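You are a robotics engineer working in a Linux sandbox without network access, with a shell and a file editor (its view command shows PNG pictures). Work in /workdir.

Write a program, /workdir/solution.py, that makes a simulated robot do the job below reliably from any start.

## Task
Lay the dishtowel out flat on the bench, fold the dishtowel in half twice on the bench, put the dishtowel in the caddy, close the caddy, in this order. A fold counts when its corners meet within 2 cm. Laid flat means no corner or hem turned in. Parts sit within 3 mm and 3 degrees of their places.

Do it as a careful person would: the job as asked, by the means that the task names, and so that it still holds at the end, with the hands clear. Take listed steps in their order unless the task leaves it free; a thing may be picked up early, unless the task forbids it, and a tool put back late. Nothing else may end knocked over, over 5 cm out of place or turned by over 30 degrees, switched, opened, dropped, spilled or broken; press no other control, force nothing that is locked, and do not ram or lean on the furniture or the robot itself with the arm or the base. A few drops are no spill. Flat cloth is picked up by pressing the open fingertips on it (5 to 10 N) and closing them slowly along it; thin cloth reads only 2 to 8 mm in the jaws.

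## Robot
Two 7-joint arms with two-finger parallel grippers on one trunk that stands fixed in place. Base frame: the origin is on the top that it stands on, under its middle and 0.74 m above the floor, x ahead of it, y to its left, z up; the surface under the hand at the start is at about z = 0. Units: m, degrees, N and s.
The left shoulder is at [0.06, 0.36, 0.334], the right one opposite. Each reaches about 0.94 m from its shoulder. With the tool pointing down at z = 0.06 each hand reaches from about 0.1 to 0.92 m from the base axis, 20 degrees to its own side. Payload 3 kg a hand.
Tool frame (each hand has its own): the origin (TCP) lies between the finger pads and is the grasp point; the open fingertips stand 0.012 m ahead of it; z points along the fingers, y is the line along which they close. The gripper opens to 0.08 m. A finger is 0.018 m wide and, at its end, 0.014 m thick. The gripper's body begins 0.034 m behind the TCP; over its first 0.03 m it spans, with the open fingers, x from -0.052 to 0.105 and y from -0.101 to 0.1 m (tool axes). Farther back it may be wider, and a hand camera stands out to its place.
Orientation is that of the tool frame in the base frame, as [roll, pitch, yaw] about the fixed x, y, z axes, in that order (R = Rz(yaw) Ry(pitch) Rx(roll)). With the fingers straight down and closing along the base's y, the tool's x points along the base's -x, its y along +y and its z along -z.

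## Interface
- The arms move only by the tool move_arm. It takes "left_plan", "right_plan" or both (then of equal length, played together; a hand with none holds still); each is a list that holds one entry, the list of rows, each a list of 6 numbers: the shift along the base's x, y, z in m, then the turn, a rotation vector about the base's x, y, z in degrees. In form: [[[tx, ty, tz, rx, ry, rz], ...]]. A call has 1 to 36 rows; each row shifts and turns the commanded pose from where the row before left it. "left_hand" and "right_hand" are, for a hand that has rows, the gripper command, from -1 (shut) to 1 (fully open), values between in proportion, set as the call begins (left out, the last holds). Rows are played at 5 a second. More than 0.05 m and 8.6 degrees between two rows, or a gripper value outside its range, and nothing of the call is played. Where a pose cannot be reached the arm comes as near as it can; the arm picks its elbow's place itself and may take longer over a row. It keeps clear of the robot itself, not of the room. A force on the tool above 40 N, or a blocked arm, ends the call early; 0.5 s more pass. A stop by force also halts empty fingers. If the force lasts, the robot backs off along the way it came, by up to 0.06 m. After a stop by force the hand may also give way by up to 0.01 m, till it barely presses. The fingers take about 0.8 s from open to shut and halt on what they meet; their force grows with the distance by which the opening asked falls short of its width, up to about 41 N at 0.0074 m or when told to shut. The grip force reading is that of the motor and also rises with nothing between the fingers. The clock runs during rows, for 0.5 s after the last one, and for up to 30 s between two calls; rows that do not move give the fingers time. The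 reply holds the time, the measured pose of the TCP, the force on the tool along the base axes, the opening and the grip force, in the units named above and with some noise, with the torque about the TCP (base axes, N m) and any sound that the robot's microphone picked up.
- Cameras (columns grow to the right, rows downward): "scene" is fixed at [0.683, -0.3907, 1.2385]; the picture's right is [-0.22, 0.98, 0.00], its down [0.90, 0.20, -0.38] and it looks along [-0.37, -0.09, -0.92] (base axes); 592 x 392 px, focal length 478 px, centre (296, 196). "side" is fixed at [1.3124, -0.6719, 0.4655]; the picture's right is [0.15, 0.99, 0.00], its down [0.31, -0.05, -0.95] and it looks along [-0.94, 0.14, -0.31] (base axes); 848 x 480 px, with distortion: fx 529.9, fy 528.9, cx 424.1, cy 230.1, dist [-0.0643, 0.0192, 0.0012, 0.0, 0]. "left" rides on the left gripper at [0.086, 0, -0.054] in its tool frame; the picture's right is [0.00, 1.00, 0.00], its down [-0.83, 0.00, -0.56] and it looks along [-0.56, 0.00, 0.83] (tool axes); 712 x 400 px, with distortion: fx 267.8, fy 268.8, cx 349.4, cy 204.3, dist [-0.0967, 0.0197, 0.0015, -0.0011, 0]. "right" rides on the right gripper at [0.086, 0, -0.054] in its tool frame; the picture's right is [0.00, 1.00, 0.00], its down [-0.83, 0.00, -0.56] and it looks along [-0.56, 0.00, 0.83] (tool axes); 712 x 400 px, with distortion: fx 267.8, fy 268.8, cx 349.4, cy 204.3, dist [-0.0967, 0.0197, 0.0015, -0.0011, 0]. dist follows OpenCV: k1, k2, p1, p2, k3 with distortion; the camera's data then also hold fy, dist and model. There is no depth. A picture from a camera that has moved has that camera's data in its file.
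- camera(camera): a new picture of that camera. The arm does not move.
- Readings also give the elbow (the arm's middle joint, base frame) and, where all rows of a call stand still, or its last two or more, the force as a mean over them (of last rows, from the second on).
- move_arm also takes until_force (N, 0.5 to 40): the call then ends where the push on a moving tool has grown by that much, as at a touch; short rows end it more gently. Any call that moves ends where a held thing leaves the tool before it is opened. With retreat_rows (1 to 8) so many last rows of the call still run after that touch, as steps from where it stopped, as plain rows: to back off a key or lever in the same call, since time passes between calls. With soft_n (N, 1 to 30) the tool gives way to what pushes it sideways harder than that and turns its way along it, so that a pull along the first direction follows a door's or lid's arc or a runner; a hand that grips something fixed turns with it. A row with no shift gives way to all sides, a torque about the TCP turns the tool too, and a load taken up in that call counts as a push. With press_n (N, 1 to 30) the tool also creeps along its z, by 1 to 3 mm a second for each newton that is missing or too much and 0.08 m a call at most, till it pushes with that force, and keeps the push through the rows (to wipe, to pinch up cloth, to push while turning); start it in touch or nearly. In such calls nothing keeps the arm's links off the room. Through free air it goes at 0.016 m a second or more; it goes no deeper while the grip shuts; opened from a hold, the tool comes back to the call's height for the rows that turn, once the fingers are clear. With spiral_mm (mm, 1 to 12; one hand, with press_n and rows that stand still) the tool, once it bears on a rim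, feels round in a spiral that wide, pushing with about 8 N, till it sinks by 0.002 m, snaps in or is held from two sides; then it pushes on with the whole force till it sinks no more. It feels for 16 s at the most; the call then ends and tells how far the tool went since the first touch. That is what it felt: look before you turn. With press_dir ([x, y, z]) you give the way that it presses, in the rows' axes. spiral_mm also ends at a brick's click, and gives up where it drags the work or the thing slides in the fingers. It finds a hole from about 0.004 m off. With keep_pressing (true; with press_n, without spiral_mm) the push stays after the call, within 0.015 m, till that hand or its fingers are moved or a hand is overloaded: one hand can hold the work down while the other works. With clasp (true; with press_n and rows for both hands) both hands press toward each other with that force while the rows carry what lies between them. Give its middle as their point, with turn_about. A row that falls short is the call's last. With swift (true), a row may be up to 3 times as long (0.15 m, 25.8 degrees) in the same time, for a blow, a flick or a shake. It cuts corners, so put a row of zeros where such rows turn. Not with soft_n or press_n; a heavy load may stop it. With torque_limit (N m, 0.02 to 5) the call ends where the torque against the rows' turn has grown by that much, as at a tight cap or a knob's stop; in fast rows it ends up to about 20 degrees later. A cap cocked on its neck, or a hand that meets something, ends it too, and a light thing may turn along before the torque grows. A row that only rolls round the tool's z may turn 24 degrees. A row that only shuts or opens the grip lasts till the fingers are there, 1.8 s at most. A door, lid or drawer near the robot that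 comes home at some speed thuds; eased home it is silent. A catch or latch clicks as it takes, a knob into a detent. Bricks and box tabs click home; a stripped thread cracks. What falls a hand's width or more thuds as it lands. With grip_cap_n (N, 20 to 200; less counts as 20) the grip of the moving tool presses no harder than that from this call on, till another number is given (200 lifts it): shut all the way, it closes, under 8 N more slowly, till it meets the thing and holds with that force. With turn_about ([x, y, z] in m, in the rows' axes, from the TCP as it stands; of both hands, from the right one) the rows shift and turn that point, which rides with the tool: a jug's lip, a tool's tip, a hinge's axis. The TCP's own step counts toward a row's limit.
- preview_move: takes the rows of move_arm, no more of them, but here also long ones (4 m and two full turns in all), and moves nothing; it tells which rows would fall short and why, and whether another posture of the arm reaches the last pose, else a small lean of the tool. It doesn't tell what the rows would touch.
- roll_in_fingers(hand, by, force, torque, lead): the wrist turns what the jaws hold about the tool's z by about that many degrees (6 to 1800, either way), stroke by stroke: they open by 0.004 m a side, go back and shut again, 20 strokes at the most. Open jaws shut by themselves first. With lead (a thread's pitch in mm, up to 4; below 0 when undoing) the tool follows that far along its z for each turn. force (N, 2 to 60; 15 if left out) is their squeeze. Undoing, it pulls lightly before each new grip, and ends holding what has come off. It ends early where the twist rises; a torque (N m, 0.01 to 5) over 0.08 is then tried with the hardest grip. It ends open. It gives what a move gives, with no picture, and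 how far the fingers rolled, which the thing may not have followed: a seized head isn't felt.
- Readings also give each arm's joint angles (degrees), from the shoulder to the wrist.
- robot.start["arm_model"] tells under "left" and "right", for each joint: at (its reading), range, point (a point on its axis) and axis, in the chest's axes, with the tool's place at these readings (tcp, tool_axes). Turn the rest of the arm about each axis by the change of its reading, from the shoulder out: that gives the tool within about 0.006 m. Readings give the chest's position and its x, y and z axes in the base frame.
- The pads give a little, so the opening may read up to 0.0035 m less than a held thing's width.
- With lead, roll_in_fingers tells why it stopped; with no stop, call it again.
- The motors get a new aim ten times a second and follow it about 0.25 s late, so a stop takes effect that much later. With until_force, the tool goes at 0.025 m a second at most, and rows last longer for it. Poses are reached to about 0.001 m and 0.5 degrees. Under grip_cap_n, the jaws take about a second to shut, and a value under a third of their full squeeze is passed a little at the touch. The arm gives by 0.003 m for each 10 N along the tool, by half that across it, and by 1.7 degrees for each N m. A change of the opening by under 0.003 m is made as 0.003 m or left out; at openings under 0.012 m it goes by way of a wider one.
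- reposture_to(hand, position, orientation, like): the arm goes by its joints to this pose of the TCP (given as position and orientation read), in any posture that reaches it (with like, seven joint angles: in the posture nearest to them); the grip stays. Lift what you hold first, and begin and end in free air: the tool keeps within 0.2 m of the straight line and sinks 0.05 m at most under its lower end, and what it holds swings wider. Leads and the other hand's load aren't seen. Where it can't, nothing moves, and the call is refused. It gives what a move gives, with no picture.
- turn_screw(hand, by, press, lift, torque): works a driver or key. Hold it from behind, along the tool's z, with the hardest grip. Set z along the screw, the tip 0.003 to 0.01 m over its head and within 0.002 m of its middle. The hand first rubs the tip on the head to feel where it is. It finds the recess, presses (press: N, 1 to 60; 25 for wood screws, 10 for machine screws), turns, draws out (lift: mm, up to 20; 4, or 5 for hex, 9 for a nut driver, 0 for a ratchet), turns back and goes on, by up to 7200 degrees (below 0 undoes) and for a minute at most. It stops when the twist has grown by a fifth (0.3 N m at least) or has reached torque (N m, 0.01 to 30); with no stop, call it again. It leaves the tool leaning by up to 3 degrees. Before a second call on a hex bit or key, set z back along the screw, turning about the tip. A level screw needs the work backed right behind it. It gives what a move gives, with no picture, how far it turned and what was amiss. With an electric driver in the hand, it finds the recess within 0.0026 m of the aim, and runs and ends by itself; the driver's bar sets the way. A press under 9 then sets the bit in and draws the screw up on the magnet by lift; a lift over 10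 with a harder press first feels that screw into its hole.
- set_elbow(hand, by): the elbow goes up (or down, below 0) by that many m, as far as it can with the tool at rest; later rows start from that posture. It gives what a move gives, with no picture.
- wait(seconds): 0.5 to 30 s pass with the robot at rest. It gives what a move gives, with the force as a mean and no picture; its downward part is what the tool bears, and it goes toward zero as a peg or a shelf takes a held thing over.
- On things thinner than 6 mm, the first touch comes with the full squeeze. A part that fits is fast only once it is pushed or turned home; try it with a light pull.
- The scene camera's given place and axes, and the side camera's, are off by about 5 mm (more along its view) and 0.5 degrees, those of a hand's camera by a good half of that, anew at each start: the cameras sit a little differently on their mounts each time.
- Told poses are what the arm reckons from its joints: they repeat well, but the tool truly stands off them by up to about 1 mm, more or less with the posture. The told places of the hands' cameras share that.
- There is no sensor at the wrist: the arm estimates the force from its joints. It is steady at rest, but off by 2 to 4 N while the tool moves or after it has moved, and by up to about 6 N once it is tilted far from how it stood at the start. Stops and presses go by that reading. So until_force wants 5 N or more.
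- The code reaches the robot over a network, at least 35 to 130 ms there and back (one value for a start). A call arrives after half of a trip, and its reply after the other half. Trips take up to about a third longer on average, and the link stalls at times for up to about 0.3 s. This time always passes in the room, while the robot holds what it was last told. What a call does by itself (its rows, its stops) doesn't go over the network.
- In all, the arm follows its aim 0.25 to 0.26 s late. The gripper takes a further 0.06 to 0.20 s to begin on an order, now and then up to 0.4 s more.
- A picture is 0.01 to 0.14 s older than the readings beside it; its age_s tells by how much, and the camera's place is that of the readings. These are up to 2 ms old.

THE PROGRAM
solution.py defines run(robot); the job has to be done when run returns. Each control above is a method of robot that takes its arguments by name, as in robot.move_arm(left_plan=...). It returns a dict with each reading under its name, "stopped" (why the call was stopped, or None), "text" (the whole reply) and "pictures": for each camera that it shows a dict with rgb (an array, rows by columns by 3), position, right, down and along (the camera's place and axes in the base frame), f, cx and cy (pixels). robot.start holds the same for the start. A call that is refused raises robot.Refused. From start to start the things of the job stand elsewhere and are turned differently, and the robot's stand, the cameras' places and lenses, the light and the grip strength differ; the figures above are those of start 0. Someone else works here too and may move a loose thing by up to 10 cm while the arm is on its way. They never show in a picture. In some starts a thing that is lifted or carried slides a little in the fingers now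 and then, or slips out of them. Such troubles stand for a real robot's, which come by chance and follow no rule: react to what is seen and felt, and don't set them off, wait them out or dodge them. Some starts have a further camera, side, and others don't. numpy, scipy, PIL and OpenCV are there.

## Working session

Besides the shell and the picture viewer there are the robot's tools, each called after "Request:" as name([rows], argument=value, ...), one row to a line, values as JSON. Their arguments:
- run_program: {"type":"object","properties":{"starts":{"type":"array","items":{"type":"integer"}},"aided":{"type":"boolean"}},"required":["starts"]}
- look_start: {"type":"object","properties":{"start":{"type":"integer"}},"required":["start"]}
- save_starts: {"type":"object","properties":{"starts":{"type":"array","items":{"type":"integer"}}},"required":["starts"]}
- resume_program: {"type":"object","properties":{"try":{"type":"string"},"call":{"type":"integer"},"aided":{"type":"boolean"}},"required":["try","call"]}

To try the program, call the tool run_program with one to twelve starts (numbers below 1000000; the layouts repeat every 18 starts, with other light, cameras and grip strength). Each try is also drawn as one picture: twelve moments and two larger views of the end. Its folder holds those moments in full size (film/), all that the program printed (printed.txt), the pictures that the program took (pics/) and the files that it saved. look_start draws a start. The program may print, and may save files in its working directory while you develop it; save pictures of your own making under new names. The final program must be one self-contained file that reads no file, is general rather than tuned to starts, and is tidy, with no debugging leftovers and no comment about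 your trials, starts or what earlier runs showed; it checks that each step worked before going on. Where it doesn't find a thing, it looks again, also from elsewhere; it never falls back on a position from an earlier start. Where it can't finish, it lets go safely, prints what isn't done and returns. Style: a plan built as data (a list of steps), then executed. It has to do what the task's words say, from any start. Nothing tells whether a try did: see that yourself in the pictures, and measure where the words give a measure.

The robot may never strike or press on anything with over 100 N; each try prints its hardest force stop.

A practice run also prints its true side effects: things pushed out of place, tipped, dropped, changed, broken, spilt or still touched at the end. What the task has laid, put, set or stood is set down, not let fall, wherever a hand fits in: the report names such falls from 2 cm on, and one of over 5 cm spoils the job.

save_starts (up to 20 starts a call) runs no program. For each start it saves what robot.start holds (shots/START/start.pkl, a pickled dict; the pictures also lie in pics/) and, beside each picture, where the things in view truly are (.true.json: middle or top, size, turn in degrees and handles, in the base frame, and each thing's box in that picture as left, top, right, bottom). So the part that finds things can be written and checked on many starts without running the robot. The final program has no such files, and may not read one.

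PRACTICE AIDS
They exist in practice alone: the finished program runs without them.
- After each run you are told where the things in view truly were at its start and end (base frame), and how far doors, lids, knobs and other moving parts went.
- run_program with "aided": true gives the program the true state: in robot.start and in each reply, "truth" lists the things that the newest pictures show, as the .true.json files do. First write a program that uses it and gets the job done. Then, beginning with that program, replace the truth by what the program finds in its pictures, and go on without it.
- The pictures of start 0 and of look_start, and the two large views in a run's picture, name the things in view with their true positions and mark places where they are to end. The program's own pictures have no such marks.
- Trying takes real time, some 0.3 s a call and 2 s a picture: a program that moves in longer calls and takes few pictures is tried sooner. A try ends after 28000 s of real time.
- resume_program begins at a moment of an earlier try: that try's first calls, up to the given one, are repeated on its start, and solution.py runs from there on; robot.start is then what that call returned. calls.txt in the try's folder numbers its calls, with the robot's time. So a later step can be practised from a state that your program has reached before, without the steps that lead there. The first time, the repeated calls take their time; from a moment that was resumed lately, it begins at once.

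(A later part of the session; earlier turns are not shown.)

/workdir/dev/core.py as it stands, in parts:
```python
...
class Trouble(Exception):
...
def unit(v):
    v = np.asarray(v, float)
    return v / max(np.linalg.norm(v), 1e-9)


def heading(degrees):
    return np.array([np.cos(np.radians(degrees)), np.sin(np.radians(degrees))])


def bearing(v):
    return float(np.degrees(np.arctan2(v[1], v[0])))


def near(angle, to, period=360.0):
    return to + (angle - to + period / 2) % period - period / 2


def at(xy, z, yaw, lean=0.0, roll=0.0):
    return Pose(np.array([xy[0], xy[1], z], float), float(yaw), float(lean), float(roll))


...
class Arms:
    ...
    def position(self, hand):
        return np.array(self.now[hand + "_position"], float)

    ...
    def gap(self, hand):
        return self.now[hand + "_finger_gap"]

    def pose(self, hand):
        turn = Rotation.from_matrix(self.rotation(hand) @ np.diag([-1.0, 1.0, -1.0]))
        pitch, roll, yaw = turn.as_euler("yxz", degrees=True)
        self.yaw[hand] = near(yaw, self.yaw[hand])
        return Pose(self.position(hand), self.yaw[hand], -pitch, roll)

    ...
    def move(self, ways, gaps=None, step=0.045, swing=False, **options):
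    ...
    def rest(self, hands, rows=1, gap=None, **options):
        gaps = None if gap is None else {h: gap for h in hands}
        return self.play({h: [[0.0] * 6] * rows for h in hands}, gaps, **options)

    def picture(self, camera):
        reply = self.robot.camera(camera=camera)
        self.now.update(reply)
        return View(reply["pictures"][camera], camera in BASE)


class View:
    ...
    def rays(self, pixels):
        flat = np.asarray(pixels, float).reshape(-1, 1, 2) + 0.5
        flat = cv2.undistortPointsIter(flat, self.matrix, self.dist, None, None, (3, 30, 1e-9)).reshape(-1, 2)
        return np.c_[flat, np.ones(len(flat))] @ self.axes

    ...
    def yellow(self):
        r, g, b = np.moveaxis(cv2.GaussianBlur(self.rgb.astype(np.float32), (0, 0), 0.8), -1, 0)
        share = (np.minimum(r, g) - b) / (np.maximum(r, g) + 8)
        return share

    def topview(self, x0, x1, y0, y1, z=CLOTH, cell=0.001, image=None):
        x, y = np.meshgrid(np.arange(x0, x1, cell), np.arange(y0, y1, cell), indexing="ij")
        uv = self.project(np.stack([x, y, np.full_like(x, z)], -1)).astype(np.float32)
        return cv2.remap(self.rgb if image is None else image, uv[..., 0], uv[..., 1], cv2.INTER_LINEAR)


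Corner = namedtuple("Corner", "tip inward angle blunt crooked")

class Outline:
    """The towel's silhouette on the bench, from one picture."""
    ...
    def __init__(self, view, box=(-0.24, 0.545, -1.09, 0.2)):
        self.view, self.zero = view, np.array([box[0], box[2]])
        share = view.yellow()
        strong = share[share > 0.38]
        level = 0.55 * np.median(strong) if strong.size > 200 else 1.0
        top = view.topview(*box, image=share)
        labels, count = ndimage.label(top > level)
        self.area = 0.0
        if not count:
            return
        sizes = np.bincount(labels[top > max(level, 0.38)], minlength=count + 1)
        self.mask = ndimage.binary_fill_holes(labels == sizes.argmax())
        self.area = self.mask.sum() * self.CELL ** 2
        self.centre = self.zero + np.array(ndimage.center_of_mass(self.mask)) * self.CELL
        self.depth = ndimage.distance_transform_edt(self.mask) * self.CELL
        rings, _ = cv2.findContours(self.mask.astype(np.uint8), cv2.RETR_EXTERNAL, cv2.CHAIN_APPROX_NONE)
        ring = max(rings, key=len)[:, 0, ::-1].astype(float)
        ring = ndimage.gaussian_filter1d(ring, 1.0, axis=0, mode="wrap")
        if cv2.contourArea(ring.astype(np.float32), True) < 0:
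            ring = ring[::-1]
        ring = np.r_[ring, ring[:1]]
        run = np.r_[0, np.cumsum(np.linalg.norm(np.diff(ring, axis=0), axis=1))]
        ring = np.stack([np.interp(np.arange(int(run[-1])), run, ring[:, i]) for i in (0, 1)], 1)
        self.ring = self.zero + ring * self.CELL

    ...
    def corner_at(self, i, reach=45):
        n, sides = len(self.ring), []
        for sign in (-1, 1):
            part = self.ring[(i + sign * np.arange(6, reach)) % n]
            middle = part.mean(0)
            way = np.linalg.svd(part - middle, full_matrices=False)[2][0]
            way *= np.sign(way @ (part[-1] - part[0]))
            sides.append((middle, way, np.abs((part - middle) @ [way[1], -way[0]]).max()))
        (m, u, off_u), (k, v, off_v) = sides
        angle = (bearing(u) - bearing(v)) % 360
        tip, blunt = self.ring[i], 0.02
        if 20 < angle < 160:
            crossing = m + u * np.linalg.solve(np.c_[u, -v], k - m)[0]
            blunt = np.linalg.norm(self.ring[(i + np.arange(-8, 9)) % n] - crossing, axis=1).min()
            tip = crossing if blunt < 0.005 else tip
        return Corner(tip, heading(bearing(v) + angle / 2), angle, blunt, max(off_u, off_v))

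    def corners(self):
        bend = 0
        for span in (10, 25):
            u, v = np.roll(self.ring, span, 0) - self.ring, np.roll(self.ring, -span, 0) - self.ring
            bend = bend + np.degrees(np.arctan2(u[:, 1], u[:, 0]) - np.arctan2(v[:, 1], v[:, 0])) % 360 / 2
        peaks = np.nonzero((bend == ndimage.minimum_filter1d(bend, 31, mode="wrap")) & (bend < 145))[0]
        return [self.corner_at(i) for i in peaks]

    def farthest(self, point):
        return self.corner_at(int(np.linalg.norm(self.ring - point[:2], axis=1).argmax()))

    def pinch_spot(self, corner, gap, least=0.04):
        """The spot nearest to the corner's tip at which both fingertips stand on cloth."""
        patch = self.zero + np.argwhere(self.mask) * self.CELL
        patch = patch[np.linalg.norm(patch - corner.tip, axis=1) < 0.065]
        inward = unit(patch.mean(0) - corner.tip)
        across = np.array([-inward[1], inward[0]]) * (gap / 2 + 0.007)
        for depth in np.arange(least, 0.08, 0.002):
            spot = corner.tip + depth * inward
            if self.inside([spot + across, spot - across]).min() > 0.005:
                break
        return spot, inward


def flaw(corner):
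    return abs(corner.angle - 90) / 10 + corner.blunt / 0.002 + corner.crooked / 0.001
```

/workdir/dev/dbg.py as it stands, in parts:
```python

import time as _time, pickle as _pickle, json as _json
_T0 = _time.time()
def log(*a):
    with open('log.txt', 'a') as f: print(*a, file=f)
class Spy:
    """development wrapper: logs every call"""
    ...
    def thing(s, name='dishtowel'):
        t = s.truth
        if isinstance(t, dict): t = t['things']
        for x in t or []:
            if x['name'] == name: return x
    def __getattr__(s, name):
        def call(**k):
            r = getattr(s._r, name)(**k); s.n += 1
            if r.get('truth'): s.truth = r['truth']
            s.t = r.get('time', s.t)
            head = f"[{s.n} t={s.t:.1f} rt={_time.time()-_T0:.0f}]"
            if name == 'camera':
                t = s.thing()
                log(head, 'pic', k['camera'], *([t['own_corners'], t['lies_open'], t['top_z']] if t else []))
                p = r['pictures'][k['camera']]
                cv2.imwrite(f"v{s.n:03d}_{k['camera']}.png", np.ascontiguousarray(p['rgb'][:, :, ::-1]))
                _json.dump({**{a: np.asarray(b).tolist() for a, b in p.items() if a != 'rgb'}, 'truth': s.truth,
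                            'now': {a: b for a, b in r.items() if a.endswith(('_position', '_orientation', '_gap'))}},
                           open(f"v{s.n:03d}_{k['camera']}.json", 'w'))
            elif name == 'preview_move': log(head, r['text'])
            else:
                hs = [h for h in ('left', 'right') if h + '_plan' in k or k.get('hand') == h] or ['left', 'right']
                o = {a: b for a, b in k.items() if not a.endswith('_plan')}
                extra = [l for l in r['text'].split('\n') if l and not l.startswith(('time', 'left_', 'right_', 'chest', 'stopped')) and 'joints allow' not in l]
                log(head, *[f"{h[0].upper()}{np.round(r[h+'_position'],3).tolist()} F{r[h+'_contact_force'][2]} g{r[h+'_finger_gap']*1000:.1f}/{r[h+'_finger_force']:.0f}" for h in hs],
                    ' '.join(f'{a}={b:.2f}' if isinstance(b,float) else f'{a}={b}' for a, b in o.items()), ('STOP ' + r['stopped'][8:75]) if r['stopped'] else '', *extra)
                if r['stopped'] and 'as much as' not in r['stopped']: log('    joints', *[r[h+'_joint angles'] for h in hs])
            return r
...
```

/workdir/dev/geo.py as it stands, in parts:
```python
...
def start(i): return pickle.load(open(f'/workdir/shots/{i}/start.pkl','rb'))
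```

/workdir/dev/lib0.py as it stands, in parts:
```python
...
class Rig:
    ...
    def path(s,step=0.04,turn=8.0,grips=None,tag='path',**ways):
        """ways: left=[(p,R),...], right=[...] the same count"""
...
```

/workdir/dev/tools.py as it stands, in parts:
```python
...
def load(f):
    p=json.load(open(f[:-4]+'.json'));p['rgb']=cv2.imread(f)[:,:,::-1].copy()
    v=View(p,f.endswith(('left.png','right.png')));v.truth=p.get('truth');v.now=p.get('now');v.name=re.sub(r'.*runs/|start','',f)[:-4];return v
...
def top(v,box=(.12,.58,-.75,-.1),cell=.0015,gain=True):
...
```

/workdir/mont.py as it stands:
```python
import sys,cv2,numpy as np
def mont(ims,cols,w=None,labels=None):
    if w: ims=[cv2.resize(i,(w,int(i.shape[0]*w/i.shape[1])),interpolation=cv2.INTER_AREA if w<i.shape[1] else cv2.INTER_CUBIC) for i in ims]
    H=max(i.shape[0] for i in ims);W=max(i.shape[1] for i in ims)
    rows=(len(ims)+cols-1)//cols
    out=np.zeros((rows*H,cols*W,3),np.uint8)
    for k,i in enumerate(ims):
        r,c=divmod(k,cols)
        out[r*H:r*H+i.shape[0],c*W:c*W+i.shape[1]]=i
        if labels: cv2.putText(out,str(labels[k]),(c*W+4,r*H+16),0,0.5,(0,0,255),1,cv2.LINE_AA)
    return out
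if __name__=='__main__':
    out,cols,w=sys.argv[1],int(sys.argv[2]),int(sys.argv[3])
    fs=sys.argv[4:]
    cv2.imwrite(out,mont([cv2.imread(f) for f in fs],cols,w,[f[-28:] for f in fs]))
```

View /workdir/m1.png

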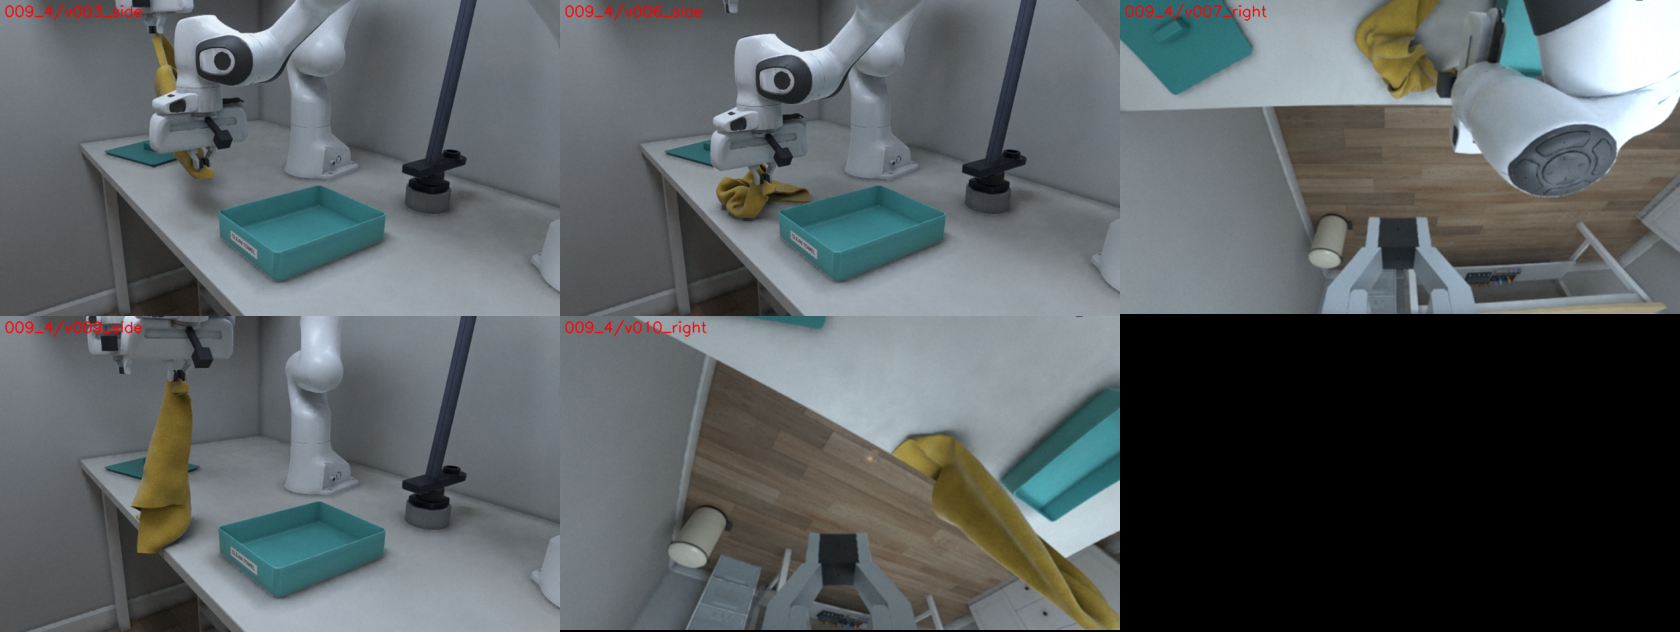

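```bash
cd /workdir; for d in runs/00[5-7]*; do echo "$d: $(grep -o '[LR]\[[^]]*\] F[-0-9.]* g[0-9.]*/[0-9]*' $d/log.txt | sed 's/\[[^]]*\] F[-0-9.]* g//' | grep -v '/0$' | uniq | tr '\n' ' ')"; done; grep -B1 -A3 "press_n" runs/007_start4/log.txt | cut -c1-200 | head -50
```

```text
runs/005_start0: R3.4/40 R3.4/42 R3.4/41 
runs/005_start11: R4.0/27 R3.7/27 
runs/005_start13: R0.0/34 
runs/005_start2: R3.8/36 R3.5/36 
runs/005_start3: R5.3/7 R4.6/5 R4.6/6 R4.6/5 
runs/005_start6: R4.1/30 R3.9/30 R3.9/29 R3.9/30 
runs/005_start7: R2.9/32 R2.7/32 
runs/005_start9: R4.7/22 R4.3/22 
runs/006_start0: R6.1/6 R2.3/40 R2.3/42 L0.0/28 L0.0/27 R2.3/41 L0.0/28 R2.3/40 L0.0/28 R2.3/41 R4.6/41 L0.0/28 R4.2/41 L0.0/28 R4.2/41 L0.0/28 R4.2/41 
runs/006_start11: R10.5/25 R9.9/23 L0.0/21 R9.9/23 L0.0/20 R9.9/23 L0.0/21 R9.9/23 R9.9/24 R6.2/11 L0.0/21 R4.3/5 L0.0/22 R4.3/6 L0.0/20 R4.3/6 
runs/006_start12: R6.7/5 R4.3/44 L3.5/8 L0.0/34 R4.3/44 L0.0/34 R4.3/44 L0.0/34 R4.3/44 R2.7/44 L0.0/35 R0.0/34 L0.0/34 R0.0/34 L0.0/34 R0.0/34 
runs/006_start13: R8.0/41 R7.0/37 R7.0/38 L0.0/34 R7.0/37 L0.0/34 R7.0/37 L0.0/34 R7.0/37 R4.9/44 L0.0/34 R4.6/44 L0.0/34 R4.6/43 L0.0/34 R4.6/44 
runs/006_start14: R10.1/23 R9.2/20 L0.0/18 R9.2/20 L0.0/18 R9.2/20 L0.0/18 R9.2/20 R9.2/21 R1.4/1 L0.0/18 
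runs/006_start17: R8.0/20 R6.4/17 L6.4/14 L6.4/13 R6.4/17 L6.4/13 R6.7/18 L6.4/14 R6.7/17 R3.8/7 L6.4/13 R0.0/19 L6.4/13 R0.0/20 L5.1/25 R0.0/20 
runs/006_start3: R0.0/18 
runs/006_start4: R8.6/22 R7.4/20 R7.6/20 L6.6/12 L6.2/11 R7.6/19 L4.0/27 R8.0/20 L4.0/26 R7.8/20 R7.6/20 R4.2/8 L4.0/26 R0.0/21 L4.0/26 R0.0/21 L3.8/26 R0.0/21 
runs/006_start5: R6.7/8 R5.8/5 L4.3/36 L4.3/35 R5.8/5 L4.3/35 R6.7/7 L4.3/35 R6.5/7 R6.6/7 R49.6/1 R0.0/27 L4.3/35 R0.0/27 L4.3/35 R0.0/27 L4.3/35 R0.0/28 
runs/006_start6: R6.1/4 R0.0/23 L0.0/23 R0.0/23 L0.0/24 R0.0/23 L0.0/24 R0.0/23 
runs/006_start8: R8.4/36 R8.0/32 R7.6/32 L0.0/32 R7.6/32 L0.0/32 R7.6/32 L0.0/32 R7.6/31 R7.6/32 R0.0/4 L0.0/32 L0.0/31 
runs/006_start9: R11.0/22 R9.9/21 R9.9/22 L0.0/15 L0.0/16 R9.9/21 L0.0/16 R9.9/21 L0.0/15 R9.9/21 R9.3/21 L0.0/15 R8.8/21 L0.0/16 R8.8/20 L0.0/16 R8.8/20 
runs/007_start4: R24.8/1 R6.6/5 R2.8/26 R25.6/1 R8.6/4 R8.4/4 R4.8/24 R23.6/1 R6.4/10 R6.2/9 R25.4/1 R8.2/9 R7.8/9 R5.6/3 
[5 t=50.5 rt=250] pic right [[0.256, -0.159, 0.033], [0.425, -0.51, 0.003], [0.273, -0.606, 0.019], [0.455, -0.366, 0.003]] 0.55 0.046
[6 t=52.3 rt=258] R[0.413, -0.366, 0.016] F7.8 g24.8/1 right_hand=-0.38 press_n=8 
[7 t=52.3 rt=260] pic right [[0.259, -0.158, 0.034], [0.425, -0.509, 0.003], [0.274, -0.606, 0.019], [0.456, -0.366, 0.003]] 0.55 0.046
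[8 t=58.0 rt=279] R[0.413, -0.366, 0.016] F7.7 g6.6/5 right_hand=-1.00 press_n=8 
finger_force: 5.0
right_joint angles: [-6.4, 19.1, 0.5, 160.3, -20.0, 0.3, 9.9]
right_elbow: [0.2399, -0.3799, 0.606]
--
[19 t=67.9 rt=334] pic right [[0.257, -0.16, 0.034], [0.425, -0.508, 0.003], [0.275, -0.602, 0.01], [0.47, -0.341, 0.003]] 0.57 0.046
[20 t=69.8 rt=342] R[0.414, -0.35, 0.016] F9.4 g25.6/1 right_hand=-0.38 press_n=8 
[21 t=69.8 rt=343] pic right [[0.261, -0.159, 0.035], [0.426, -0.506, 0.003], [0.275, -0.601, 0.009], [0.459, -0.332, 0.023]] 0.55 0.046
[22 t=75.4 rt=363] R[0.414, -0.35, 0.016] F7.8 g8.6/4 right_hand=-1.00 press_n=8 
ger_force: 4.2
right_joint angles: [-10.1, 19.6, 3.5, 158.8, -34.2, 2.0, 15.8]
right_elbow: [0.2421, -0.3868, 0.6039]
--
[33 t=89.9 rt=434] pic right [[0.258, -0.161, 0.03], [0.426, -0.506, 0.003], [0.282, -0.612, 0.009], [0.485, -0.309, 0.002]] 0.59 0.046
[34 t=91.3 rt=440] R[0.441, -0.321, 0.016] F8.6 g23.6/1 right_hand=-0.38 press_n=8 
[35 t=91.3 rt=442] pic right [[0.258, -0.161, 0.03], [0.429, -0.507, 0.003], [0.282, -0.611, 0.009], [0.469, -0.314, 0.001]] 0.59 0.046
[36 t=97.0 rt=462] R[0.441, -0.321, 0.016] F7.7 g6.4/10 right_hand=-1.00 press_n=8 
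_force: 9.6
right_joint angles: [-70.8, 48.1, 59.3, 147.4, -86.4, 39.8, -44.7]
right_elbow: [0.2139, -0.585, 0.5139]
--
[47 t=111.6 rt=538] pic right [[0.258, -0.161, 0.03], [0.432, -0.506, 0.003], [0.314, -0.618, 0.003], [0.497, -0.281, 0.013]] 0.61 0.046
[48 t=113.3 rt=543] R[0.478, -0.284, 0.016] F6.1 g25.4/1 right_hand=-0.38 press_n=8 
[49 t=113.3 rt=545] pic right [[0.258, -0.161, 0.03], [0.432, -0.506, 0.003], [0.314, -0.618, 0.003], [0.488, -0.283, 0.015]] 0.62 0.046
[50 t=118.9 rt=565] R[0.478, -0.284, 0.016] F8.1 g8.2/9 right_hand=-1.00 press_n=8 
_force: 9.3
right_joint angles: [-58.9, 47.3, 56.1, 140.9, -79.6, 38.1, -49.1]
right_elbow: [0.2549, -0.5499, 0.515]
```

```bash
cd /workdir; python3 -c "
import cv2,glob
from mont import mont
fs=['runs/008_start4/v005_right.png','runs/008_start4/v009_right.png']+sorted(glob.glob('runs/007_start4/v*right.png'))
print(len(fs))
fs=fs[:2]+[f for i,f in enumerate(fs[2:]) if i%5 in (2,3,4)]
ims=[cv2.convertScaleAbs(cv2.imread(f)[190:400,240:460],alpha=1.6) for f in fs]
cv2.imwrite('m1.png',mont(ims,5,360,[f[5:] for f in fs]))"
```

```text
22
```

View /workdir/m1.png

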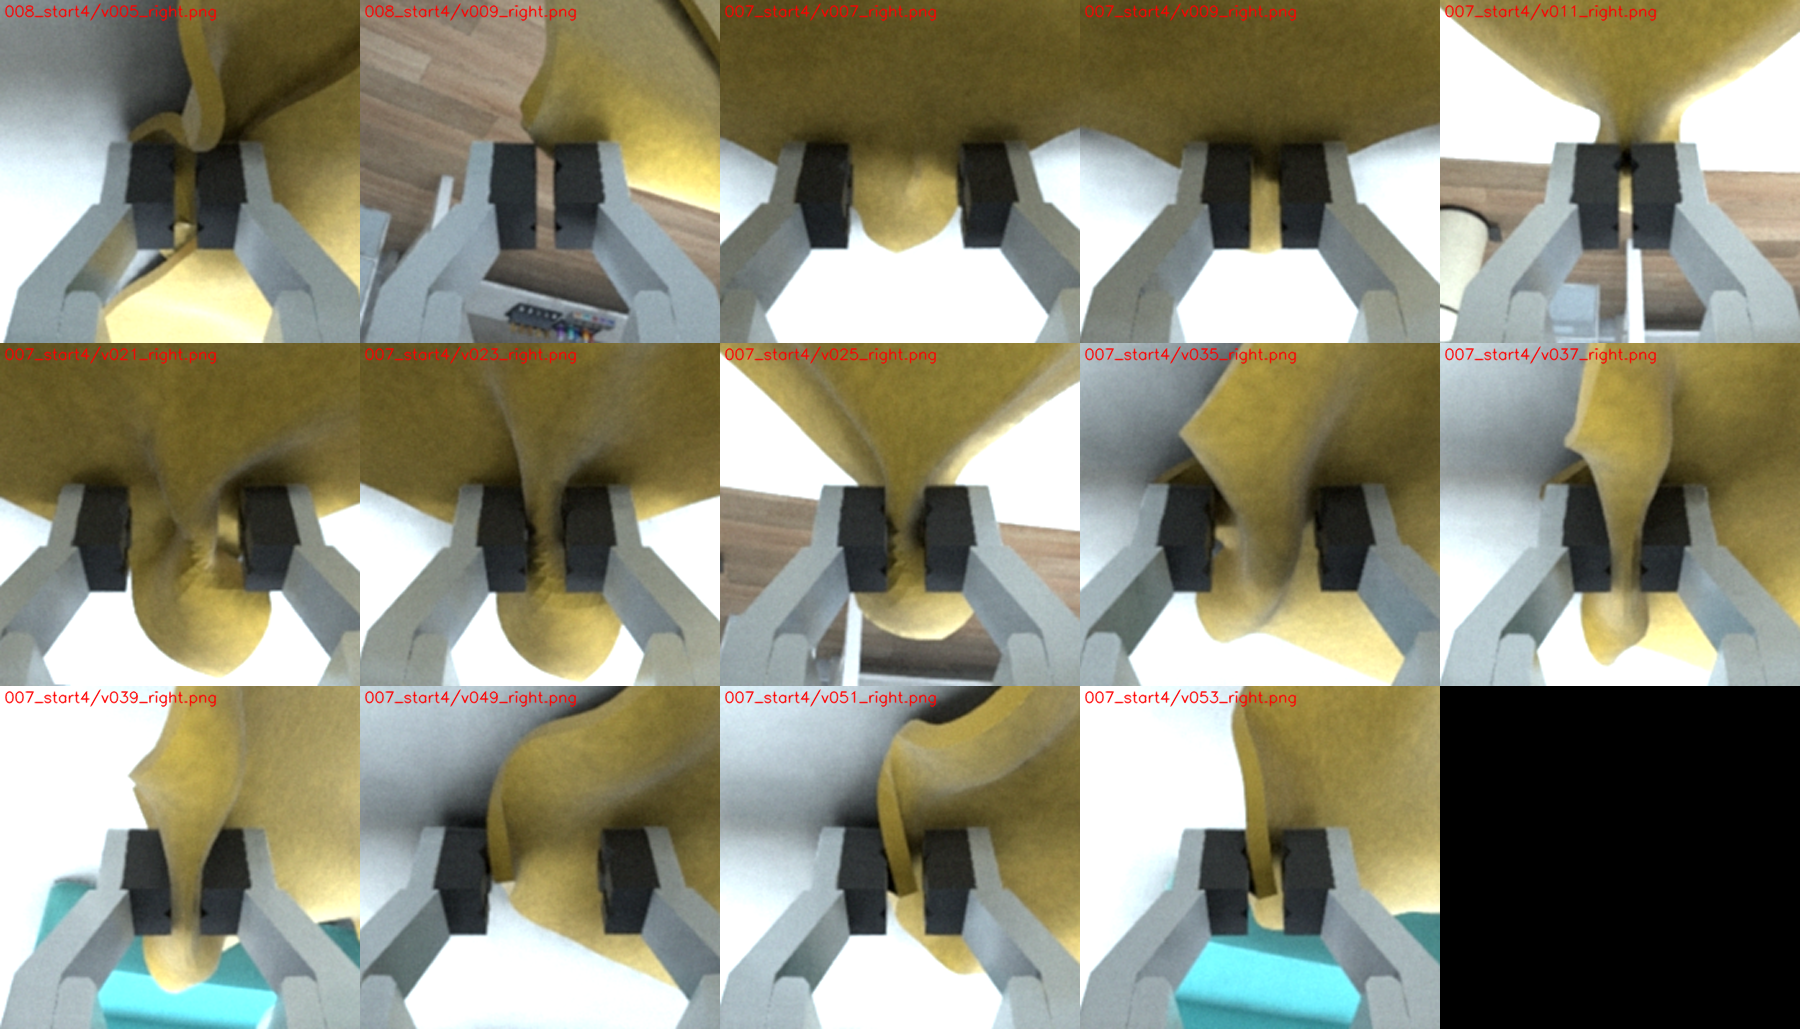

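```bash
cd /workdir; cat > dev/e3.py <<'E'
def run(robot):
    s = Spy(robot); a = Arms(s); a.yaw['left'] = -90
    q = a.pose('right')
    a.rest(['right'], 2)
    a.rest(['right'], 2, gap=0, grip_cap_n=35)
    a.rest(['right'], 5)
    a.rest(['right'], 2, gap=0, grip_cap_n=200)
    a.picture('right')
    a.move({'right': at(q.p, .04, q.yaw)})
    a.rest(['right'], 2, gap=0, grip_cap_n=30)
    a.rest(['right'], 5)
    a.picture('right')
    a.rest(['right'], 1, gap=0.06, grip_cap_n=200)
    for opts in [dict(), dict(grip_cap_n=35), dict(grip_cap_n=35, press_n=8)]:
        a.move({'right': at([.46, -.44], .25, 0, -22)}, {'right': .06})
        o = Outline(a.picture('right'))
        c = np.array(s.thing()['own_corners'][3][:2])
        k = min(o.corners(), key=lambda k: np.linalg.norm(k.tip - c))
        p = k.tip + .05 * k.inward; yaw = near(bearing(k.inward), 0, 180) + 90
        a.move({'right': [at(p, .08, yaw), at(p, .024, yaw)]})
        a.move({'right': at(p, .008, yaw)}, step=0.005, until_force=5)
        a.rest(['right'], 1, press_n=8)
        a.rest(['right'], 1, gap=0, **opts)
        a.rest(['right'], 3)
        a.picture('right')
        a.move({'right': at(p, .08, yaw)})
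        a.move({'right': at(p, .018, yaw)})
        a.rest(['right'], 1, gap=.06)
        a.move({'right': at(p, .08, yaw)})
E
cat dev/core.py dev/dbg.py dev/e3.py > solution.py
```

```text
(no output)
```

Request:
resume_program(try="runs/008_start4", call=24, aided=true)

```text
start 4: the program ran to its end; ended at 125 s after 46 calls; force stops 0; side effects: hand towel is still touched; picture: runs/010_start4/film.png
truly, at the start (base frame, m): dishtowel middle [0.073, -0.829, 0.018], its own corners [[0.091, -0.906, 0.003], [0.182, -0.76, 0.003], [-0.011, -0.741, 0.003], [-0.015, -0.953, 0.003]], 31% lying open; bench top [0.152, -0.335, 0.0], turned 90.0 degrees; towel box top [0.342, -0.04, 0.004], turned 90.0 degrees; caddy lid middle [0.376, -0.8, 0.018], turned 20.0 degrees; caddy middle [0.342, -0.04, 0.028], turned 90.0 degrees
truly, at the end (base frame, m): dishtowel middle [0.321, -0.411, 0.008], its own corners [[0.256, -0.159, 0.034], [0.436, -0.509, 0.003], [0.283, -0.593, 0.009], [0.486, -0.323, 0.007]], 57% lying open; bench top [0.152, -0.335, 0.0], turned 90.0 degrees; towel box top [0.342, -0.04, 0.004], turned 90.0 degrees; caddy lid middle [0.376, -0.8, 0.018], turned 20.0 degrees; caddy middle [0.342, -0.04, 0.028], turned 90.0 degrees
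```

```bash
cd /workdir; cut -c1-170 runs/010_start4/log.txt; python3 -c "
import cv2,glob
from mont import mont
fs=sorted(glob.glob('runs/010_start4/v*right.png'))
fs=[fs[i] for i in (0,1,3,5,7)]
ims=[cv2.convertScaleAbs(cv2.imread(f)[190:400,240:460],alpha=1.6) for f in fs]
cv2.imwrite('m1.png',mont(ims,5,300,[f[5:] for f in fs]))"
```

```text
[1 t=57.1 rt=73] R[0.384, -0.503, 0.018] F7.7 g4.8/7  
[2 t=58.0 rt=75] R[0.384, -0.503, 0.018] F7.7 g4.8/7 right_hand=-1.00 grip_cap_n=35 
[3 t=59.6 rt=80] R[0.384, -0.503, 0.018] F7.8 g4.8/7  
[4 t=60.6 rt=83] R[0.384, -0.503, 0.018] F7.7 g4.8/6 right_hand=-1.00 grip_cap_n=200 
[5 t=60.6 rt=84] pic right [[0.256, -0.159, 0.033], [0.397, -0.507, 0.002], [0.282, -0.607, 0.018], [0.467, -0.359, 0.003]] 0.52 0.046
[6 t=61.5 rt=89] R[0.383, -0.502, 0.038] F-0.6 g3.8/4  
[7 t=62.4 rt=100] R[0.383, -0.502, 0.038] F-0.6 g3.8/3 right_hand=-1.00 grip_cap_n=30 
[8 t=64.0 rt=107] R[0.383, -0.502, 0.038] F-0.6 g3.8/4  
[9 t=64.0 rt=108] pic right [[0.256, -0.159, 0.033], [0.395, -0.509, 0.018], [0.28, -0.603, 0.018], [0.465, -0.36, 0.003]] 0.54 0.046
[10 t=65.5 rt=114] R[0.383, -0.502, 0.038] F-0.6 g60.0/0 right_hand=0.50 grip_cap_n=200 
[11 t=68.2 rt=131] R[0.46, -0.44, 0.251] F-1.7 g60.0/0 right_hand=0.50 
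[12 t=68.2 rt=133] pic right [[0.256, -0.159, 0.033], [0.426, -0.508, 0.003], [0.28, -0.603, 0.018], [0.465, -0.36, 0.003]] 0.55 0.046
[13 t=72.1 rt=147] R[0.413, -0.361, 0.024] F-0.1 g60.0/0  
[14 t=73.8 rt=154] R[0.413, -0.362, 0.017] F3.8 g60.0/0 until_force=5 STOP in row 4 (right hand): the force on the tool changed by as much as 
[15 t=74.6 rt=158] R[0.413, -0.362, 0.016] F7.3 g60.0/0 press_n=8 
[16 t=76.6 rt=168] R[0.413, -0.362, 0.016] F6.5 g5.6/16 right_hand=-1.00 
[17 t=77.8 rt=176] R[0.413, -0.362, 0.016] F6.4 g5.6/17  
[18 t=77.8 rt=178] pic right [[0.256, -0.159, 0.033], [0.43, -0.51, 0.003], [0.281, -0.602, 0.018], [0.438, -0.362, 0.002]] 0.54 0.046
[19 t=78.8 rt=184] R[0.412, -0.361, 0.078] F-0.4 g5.4/16  
[20 t=79.9 rt=191] R[0.412, -0.362, 0.019] F1.7 g5.4/16  
[21 t=85.5 rt=220] R[0.413, -0.362, 0.019] F0.7 g60.2/0 right_hand=0.50 
[22 t=86.4 rt=225] R[0.413, -0.361, 0.08] F0.0 g60.2/0  
[23 t=89.6 rt=240] R[0.458, -0.44, 0.25] F-1.2 g60.2/0 right_hand=0.50 
[24 t=89.6 rt=241] pic right [[0.256, -0.159, 0.034], [0.43, -0.51, 0.003], [0.282, -0.6, 0.015], [0.469, -0.347, 0.005]] 0.56 0.046
[25 t=93.5 rt=258] R[0.416, -0.352, 0.024] F-0.4 g60.2/0  
[26 t=94.9 rt=264] R[0.416, -0.353, 0.016] F2.4 g60.2/0 until_force=5 STOP in row 4 (right hand): the force on the tool changed by as much as 
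[27 t=95.6 rt=266] R[0.416, -0.353, 0.016] F6.1 g60.2/0 press_n=8 
[28 t=98.2 rt=275] R[0.416, -0.352, 0.016] F7.4 g4.8/26 right_hand=-1.00 grip_cap_n=35 
[29 t=99.4 rt=279] R[0.416, -0.352, 0.016] F7.5 g4.8/26  
[30 t=99.4 rt=280] pic right [[0.256, -0.159, 0.034], [0.434, -0.51, 0.003], [0.283, -0.595, 0.01], [0.442, -0.349, 0.002]] 0.53 0.046
[31 t=100.5 rt=285] R[0.415, -0.353, 0.079] F0.1 g4.6/27  
[32 t=101.4 rt=290] R[0.416, -0.352, 0.017] F1.0 g4.6/26  
[33 t=102.8 rt=295] R[0.416, -0.352, 0.018] F0.1 g59.6/0 right_hand=0.50 
[34 t=104.0 rt=299] R[0.416, -0.352, 0.081] F-1.3 g59.6/0  
[35 t=107.5 rt=311] R[0.46, -0.44, 0.249] F-0.9 g59.6/0 right_hand=0.50 
[36 t=107.5 rt=313] pic right [[0.256, -0.159, 0.034], [0.434, -0.51, 0.003], [0.283, -0.595, 0.011], [0.478, -0.336, 0.007]] 0.57 0.045
[37 t=111.6 rt=324] R[0.425, -0.344, 0.024] F-0.2 g59.6/0  
[38 t=113.0 rt=328] R[0.426, -0.344, 0.016] F4.0 g59.6/0 until_force=5 STOP in row 4 (right hand): the force on the tool changed by as much as 
[39 t=113.7 rt=331] R[0.426, -0.344, 0.016] F5.1 g59.6/1 press_n=8 
[40 t=119.3 rt=348] R[0.425, -0.344, 0.016] F8.0 g6.2/9 right_hand=-1.00 grip_cap_n=35 press_n=8 
[41 t=120.5 rt=352] R[0.425, -0.344, 0.016] F8.0 g6.2/9  
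[42 t=120.5 rt=354] pic right [[0.256, -0.159, 0.034], [0.436, -0.509, 0.003], [0.283, -0.593, 0.009], [0.452, -0.341, 0.002]] 0.54 0.045
[43 t=122.0 rt=359] R[0.425, -0.344, 0.078] F-0.9 g4.8/26  
[44 t=123.0 rt=362] R[0.425, -0.344, 0.019] F0.2 g4.8/26  
[45 t=124.4 rt=366] R[0.425, -0.344, 0.019] F-1.1 g60.0/0 right_hand=0.50 
[46 t=125.3 rt=369] R[0.426, -0.344, 0.08] F-1.1 g60.0/0  
```

View /workdir/m1.png

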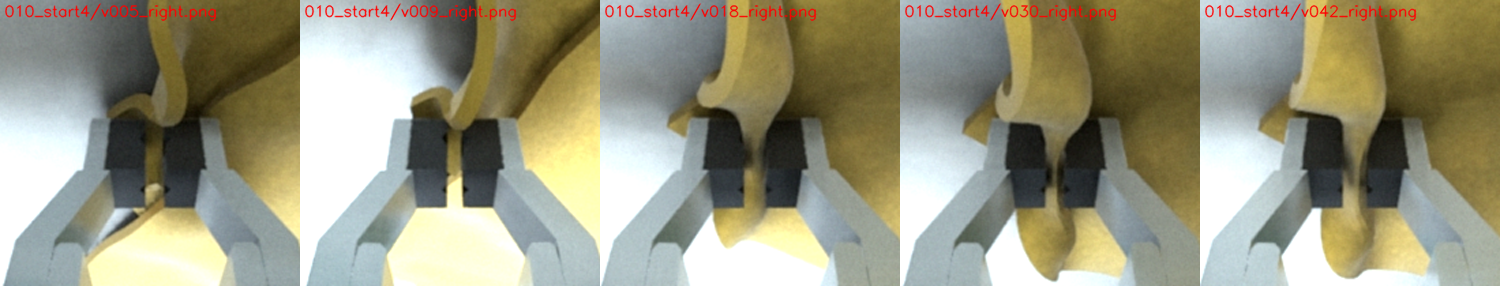

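```bash
cd /workdir; ls runs/006_start{5,17,12}/v*right.png; python3 - <<'E'
import sys;sys.path.insert(0,'dev')
from tools import *
ims=[]
fs=['runs/006_start4/v020_right.png','runs/008_start4/v017_right.png']+[sorted(glob.glob(f'runs/006_start{i}/v*right.png'))[1] for i in (5,17)]
box=(.18,.55,-.7,-.12)
for f in fs:
    v=load(f);im=top(v,box,.001)
    g=np.log(v.rgb[:,:,:2].astype(np.float32).mean(2)+4)
    t=v.topview(*box,image=g)
    d=ndimage.gaussian_filter(t,1.5)-ndimage.gaussian_filter(t,8)
    ims+=[im,cv2.cvtColor(np.clip(128+d*600,0,255).astype(np.uint8),cv2.COLOR_GRAY2BGR)]
cv2.imwrite('m1.png',mont(ims[::2]+ims[1::2],4,450))
E
```

```text
runs/006_start12/v002_right.png
runs/006_start12/v020_right.png
runs/006_start12/v031_right.png
runs/006_start17/v002_right.png
runs/006_start17/v020_right.png
runs/006_start17/v031_right.png
runs/006_start5/v002_right.png
runs/006_start5/v020_right.png
runs/006_start5/v031_right.png
```

View /workdir/m1.png

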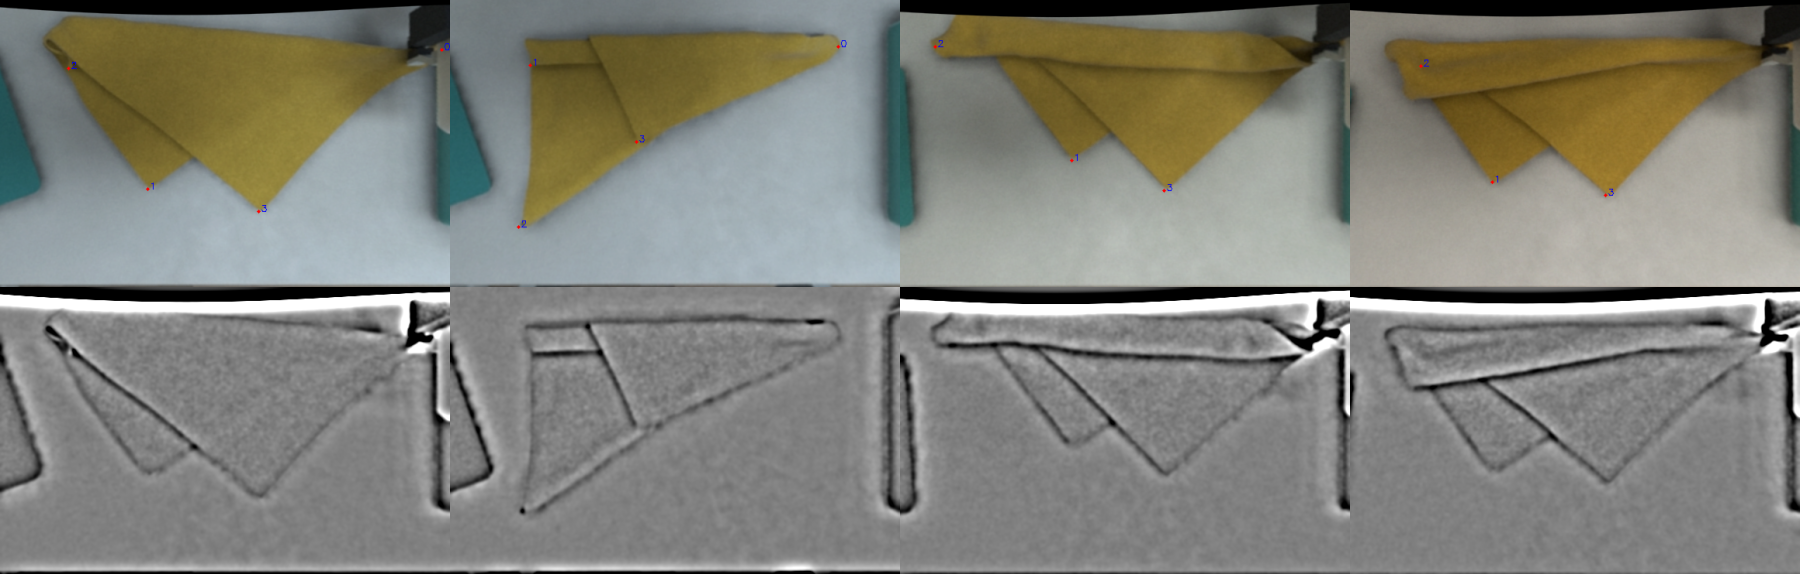

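```bash
cd /workdir; python3 - <<'E'
s=open('dev/core.py').read()
s=s.replace('Corner = namedtuple("Corner", "tip inward angle blunt crooked")','Corner = namedtuple("Corner", "tip inward angle blunt crooked sides")')
s=s.replace("angle, blunt, max(off_u, off_v))","angle, blunt, max(off_u, off_v), (u, v))")
a=s.index("    def pinch_spot");b=s.index("def flaw")
s=s[:a]+'''    def seams(self):
        """How much darker than the cloth around it each spot is: hems and folds show as dark lines."""
        light = np.log(self.view.rgb[..., :2].astype(np.float32).mean(2) + 4)
        light, weight = self.view.topview(*self.box, image=light), (self.depth > 0.003).astype(np.float32)
        fine, broad = (cv2.GaussianBlur(light * weight, (0, 0), s) / (cv2.GaussianBlur(weight, (0, 0), s) + 1e-6)
                       for s in (1.5, 7))
        return (broad - fine) * weight

    def hem_in_view(self, tip, way, length):
        """The share of a hem that nothing covers, followed from its corner."""
        seams = self.seams()
        seams[self.mask & (self.depth <= 0.003)] = 1
        along, across = np.arange(0, length, 0.004), np.arange(-0.04, 0.0401, 0.001)
        strip = tip + along[:, None, None] * way + across[:, None] * np.array([-way[1], way[0]])
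        strip = ndimage.map_coordinates(seams, np.moveaxis((strip - self.zero) / self.CELL, -1, 0), order=1)
        seen = np.clip(strip / 0.04, 0, 1)
        best = np.where(np.abs(across) < 0.004, 0.0, -np.inf)
        for row in seen:
            best = np.maximum(best, ndimage.maximum_filter1d(best, 3) - 0.2) + row
        return best.max() / len(along)


'''+s[b:]
s=s.replace("self.view, self.zero = view, np.array([box[0], box[2]])","self.view, self.box, self.zero = view, box, np.array([box[0], box[2]])")
open('dev/core.py','w').write(s)
E
python3 - <<'E'
import sys,time;sys.path.insert(0,'dev')
from tools import *
fs=['runs/006_start4/v020_right.png','runs/008_start4/v017_right.png']+[sorted(glob.glob(f'runs/006_start{i}/v*right.png'))[1] for i in (5,17)]
for f in fs:
    t=time.time();o=Outline(load(f));print(f,time.time()-t, o.seams()[o.depth>.01].std(), np.median(np.abs(o.seams()[o.depth>.01])))
    for k in o.corners():
        if flaw(k)<4: print(k.tip.round(3),round(flaw(k),1),[(round(bearing(w)),round(o.hem_in_view(k.tip,w,.24),2)) for w in k.sides])
E
```

```text
runs/006_start4/v020_right.png 0.21516633033752441 0.02166517 0.0071349144
[ 0.231 -0.647] 3.5 [(129, np.float64(0.21)), (39, np.float64(0.94))]
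[ 0.423 -0.508] 2.1 [(-143, np.float64(0.96)), (125, np.float64(0.42))]
[ 0.452 -0.364] 1.8 [(-130, np.float64(0.97)), (139, np.float64(0.95))]
runs/008_start4/v017_right.png 0.10797119140625 0.025127757 0.008621216
[ 0.232 -0.601] 3.2 [(89, np.float64(0.95)), (11, np.float64(0.77))]
runs/006_start5/v020_right.png 0.10689783096313477 0.04202266 0.012031078
[ 0.385 -0.479] 1.7 [(-142, np.float64(0.83)), (124, np.float64(0.4))]
[ 0.424 -0.356] 1.7 [(-137, np.float64(0.97)), (132, np.float64(1.0))]
runs/006_start17/v020_right.png 0.10791826248168945 0.037693553 0.012830734
[ 0.416 -0.515] 1.8 [(-143, np.float64(0.79)), (123, np.float64(0.48))]
[ 0.433 -0.366] 1.5 [(-131, np.float64(0.88)), (138, np.float64(0.93))]
```

```bash
cd /workdir; python3 - <<'E'
s=open('dev/dbg.py').read()
s=s.replace('''F{r[h+'_contact_force'][2]} g''','''F{r[h+'_contact_force'][2]}{(' T%s' % r[h+'_torque'][:2]) if 'press_n' in k else ''} g''')
s=s.replace("import time as _time, pickle as _pickle, json as _json","import time as _time, pickle as _pickle, json as _json, os as _os, re as _re\nSTART = int((_re.findall(r'start(\\d+)', _os.getcwd()) or [0])[0])")
open('dev/dbg.py','w').write(s)
E
cat > dev/e4.py <<'E'
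def lifted(q, z): return q._replace(p=np.array([q.p[0], q.p[1], z]))
def grip_pose(tip, inward, prefer, depth=0.05, lean=0, dip=2):
    yaw = near(bearing(inward) + 90, prefer, 180)
    return at(tip + depth * inward, 0, yaw, lean, dip * np.sign(heading(yaw + 90) @ inward))
def pinch(a, poses, gap=0.06, f=8, top=.03):
    a.move({h: [lifted(q, .10), lifted(q, top)] for h, q in poses.items()}, {h: gap for h in poses}, swing=True)
    for h, q in poses.items():
        if np.linalg.norm(a.position(h) - lifted(q, top).p) > .006: log('SHORT', h); raise Trouble('short')
    for _ in range(4):
        a.rest(poses, 3, press_n=f)
        if all(a.now[h + '_contact_force'][2] > 5 for h in poses): break
    a.rest(poses, 1, gap=0)
    for h in poses: a.picture(h)
    a.move({h: lifted(a.pose(h), a.position(h)[2] + .03) for h in poses})
    return all(a.gap(h) > .0015 for h in poses)
def held(a, *hands):
    for h in hands:
        if a.gap(h) < .0012: raise Trouble(h + ' lost')
def release(a, hands):
    a.move({h: lifted(a.pose(h), .022) for h in hands}, step=.01, until_force=6) if 0 else a.move({h: lifted(a.pose(h), .028) for h in hands})
    a.rest(hands, 1, gap=0.06)
    a.move({h: lifted(a.pose(h), .12) for h in hands})
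def stretch(a, x, z, guess, yawl, yawr, lean=0):
    a.move({'left': at([x, -.22], z, yawl, lean), 'right': at([x, -.22 - guess], z, yawr)})
    held(a, 'left', 'right')
    a.move({'right': at([x, -.22 - guess - .14], z, yawr)}, until_force=5, step=0.01)
    held(a, 'left', 'right')
    span = a.position('left')[1] - a.position('right')[1] - 0.008
    log('span', span)
    return span
def carry(a, way, yl, yr, yawl, yawr):
    a.move({'left': [at([x, yl], z, yawl, l) for x, z, l in way], 'right': [at([x, yr], z, yawr) for x, z, l in way]}, step=0.04)
    held(a, 'left', 'right')
BACK = [(.5, .27, 0), (.46, .19, 0), (.38, .1, 0), (.26, .045, 0)]
FORTH = [(.26, .27, 0), (.30, .19, 0), (.38, .1, 0), (.50, .045, 0)]
def unfold(s, a):
    t = s.thing(); c = np.array(t['centre'][:2])
    a.move({'right': [at(c + [0.03, 0.0], 0.28, -60, -25)], 'left': at([.45, .15], .3, -85, 35)}, swing=True)
    o = Outline(a.picture('right'))
    K = [k for k in o.corners() if k.tip[1] > -0.97]
    for k in sorted(K, key=flaw)[:3]:
        log('first', k.tip.round(3), flaw(k))
        q = grip_pose(k.tip, k.inward, -70)
        if pinch(a, {'right': q}, top=.05): break
    a.move({'right': [lifted(a.pose('right'), .2), at([.25, -.62], .35, -30), at([.38, -.4], .5, 0), at([.38, -.21], .5, 0)]})
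    a.rest(['right'], 2)
    held(a, 'right')
    v = a.picture('left')
    share = v.yellow() > .35
    lab, n = ndimage.label(share); share = lab == np.bincount(lab[share]).argmax()
    d = v.rays(np.argwhere(share)[:, ::-1])
    low = np.percentile((v.origin + d * ((-.21 - v.origin[1]) / d[:, 1])[:, None])[:, 2], 0.2)
    L = .5 - low; log('hang', L)
    a.move({'right': [at([.38, -.21], L + .01, 0), at([.38, -.21 - .45 * L], .55 * L, 0), at([.38, -.22 - L], .10, 0)]})
    held(a, 'right')
    a.move({'left': at([.38, -.2], .24, -80, -15)})
    o = Outline(a.picture('left'))
    k = o.farthest(a.position('right'))
    patch = o.zero + np.argwhere(o.mask) * o.CELL
    inward = unit(patch[np.linalg.norm(patch - k.tip, axis=1) < .065].mean(0) - k.tip)
    log('tip', k.tip.round(3), flaw(k), bearing(inward))
    if not pinch(a, {'left': grip_pose(k.tip, inward, -20)}): raise Trouble('tip missed')
    way = BACK; yawr = 0
    for turn in range(4):
        far = np.linalg.norm(a.position('left') - a.position('right'))
        span = stretch(a, way[0][0] + (-.03 if way is BACK else .03), .31, far - .03, 0, yawr)
        a.picture('side') if 'side' in s.start['pictures'] else 0
        carry(a, way, -.22, -.22 - span, 0, yawr)
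        release(a, ['right'])
        a.move({'right': at([.44, -.48], .28, 0, -22)})
        o = Outline(a.picture('right'))
        here = a.position('left')[:2]
        best = None
        for k in o.corners():
            dist = np.linalg.norm(k.tip - here)
            side = max(k.sides, key=lambda w: w @ (here - k.tip))
            seen = o.hem_in_view(k.tip, side, .24)
            if flaw(k) < 6: log('  cand', k.tip.round(3), 'flaw %.1f dist %.3f seen %.2f aim %.0f' % (flaw(k), dist, seen, near(bearing(side) - bearing(here - k.tip), 0)))
            if flaw(k) < 4 and .30 < dist < .385 and seen > .7 and side @ unit(here - k.tip) > .9: best = k
        if best: break
        k = o.farthest(here)
        patch = o.zero + np.argwhere(o.mask) * o.CELL
        inward = unit(patch[np.linalg.norm(patch - k.tip, axis=1) < .065].mean(0) - k.tip)
        if not pinch(a, {'right': grip_pose(k.tip, inward, 0)}, top=.04): raise Trouble('far tip missed')
        way = FORTH if way is BACK else BACK
    else: raise Trouble('no long hem')
    log('WAY', 'back' if way is BACK else 'forth')
    q = grip_pose(best.tip, best.inward, 0)
    if not pinch(a, {'right': q}): raise Trouble('B missed')
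    yawr = 0
    a.move({'left': at([.40, -.22], .18, 0), 'right': at([.40, -.52], .2, q.yaw / 2)})
    span = stretch(a, .48, .34, .30, 0, yawr)
    a.picture('side') if 'side' in s.start['pictures'] else 0
    carry(a, [(.58, .33, 20), (.58, .16, 20), (.48, .07, 10), (.25, .035, 0)], -.24, -.24 - span, -30, yawr)
    release(a, ['left', 'right'])
    a.move({'left': at([.42, .05], .3, -60), 'right': at([.38, -.42], .32, 0, -22)})
    a.picture('right')
def run(robot):
    s = Spy(robot); a = Arms(s)
    try: unfold(s, a)
    except Trouble as e: log('TROUBLE', e)
E
cat dev/core.py dev/dbg.py dev/e4.py > solution.py; python3 -c "import solution"
```

```text
(no output)
```

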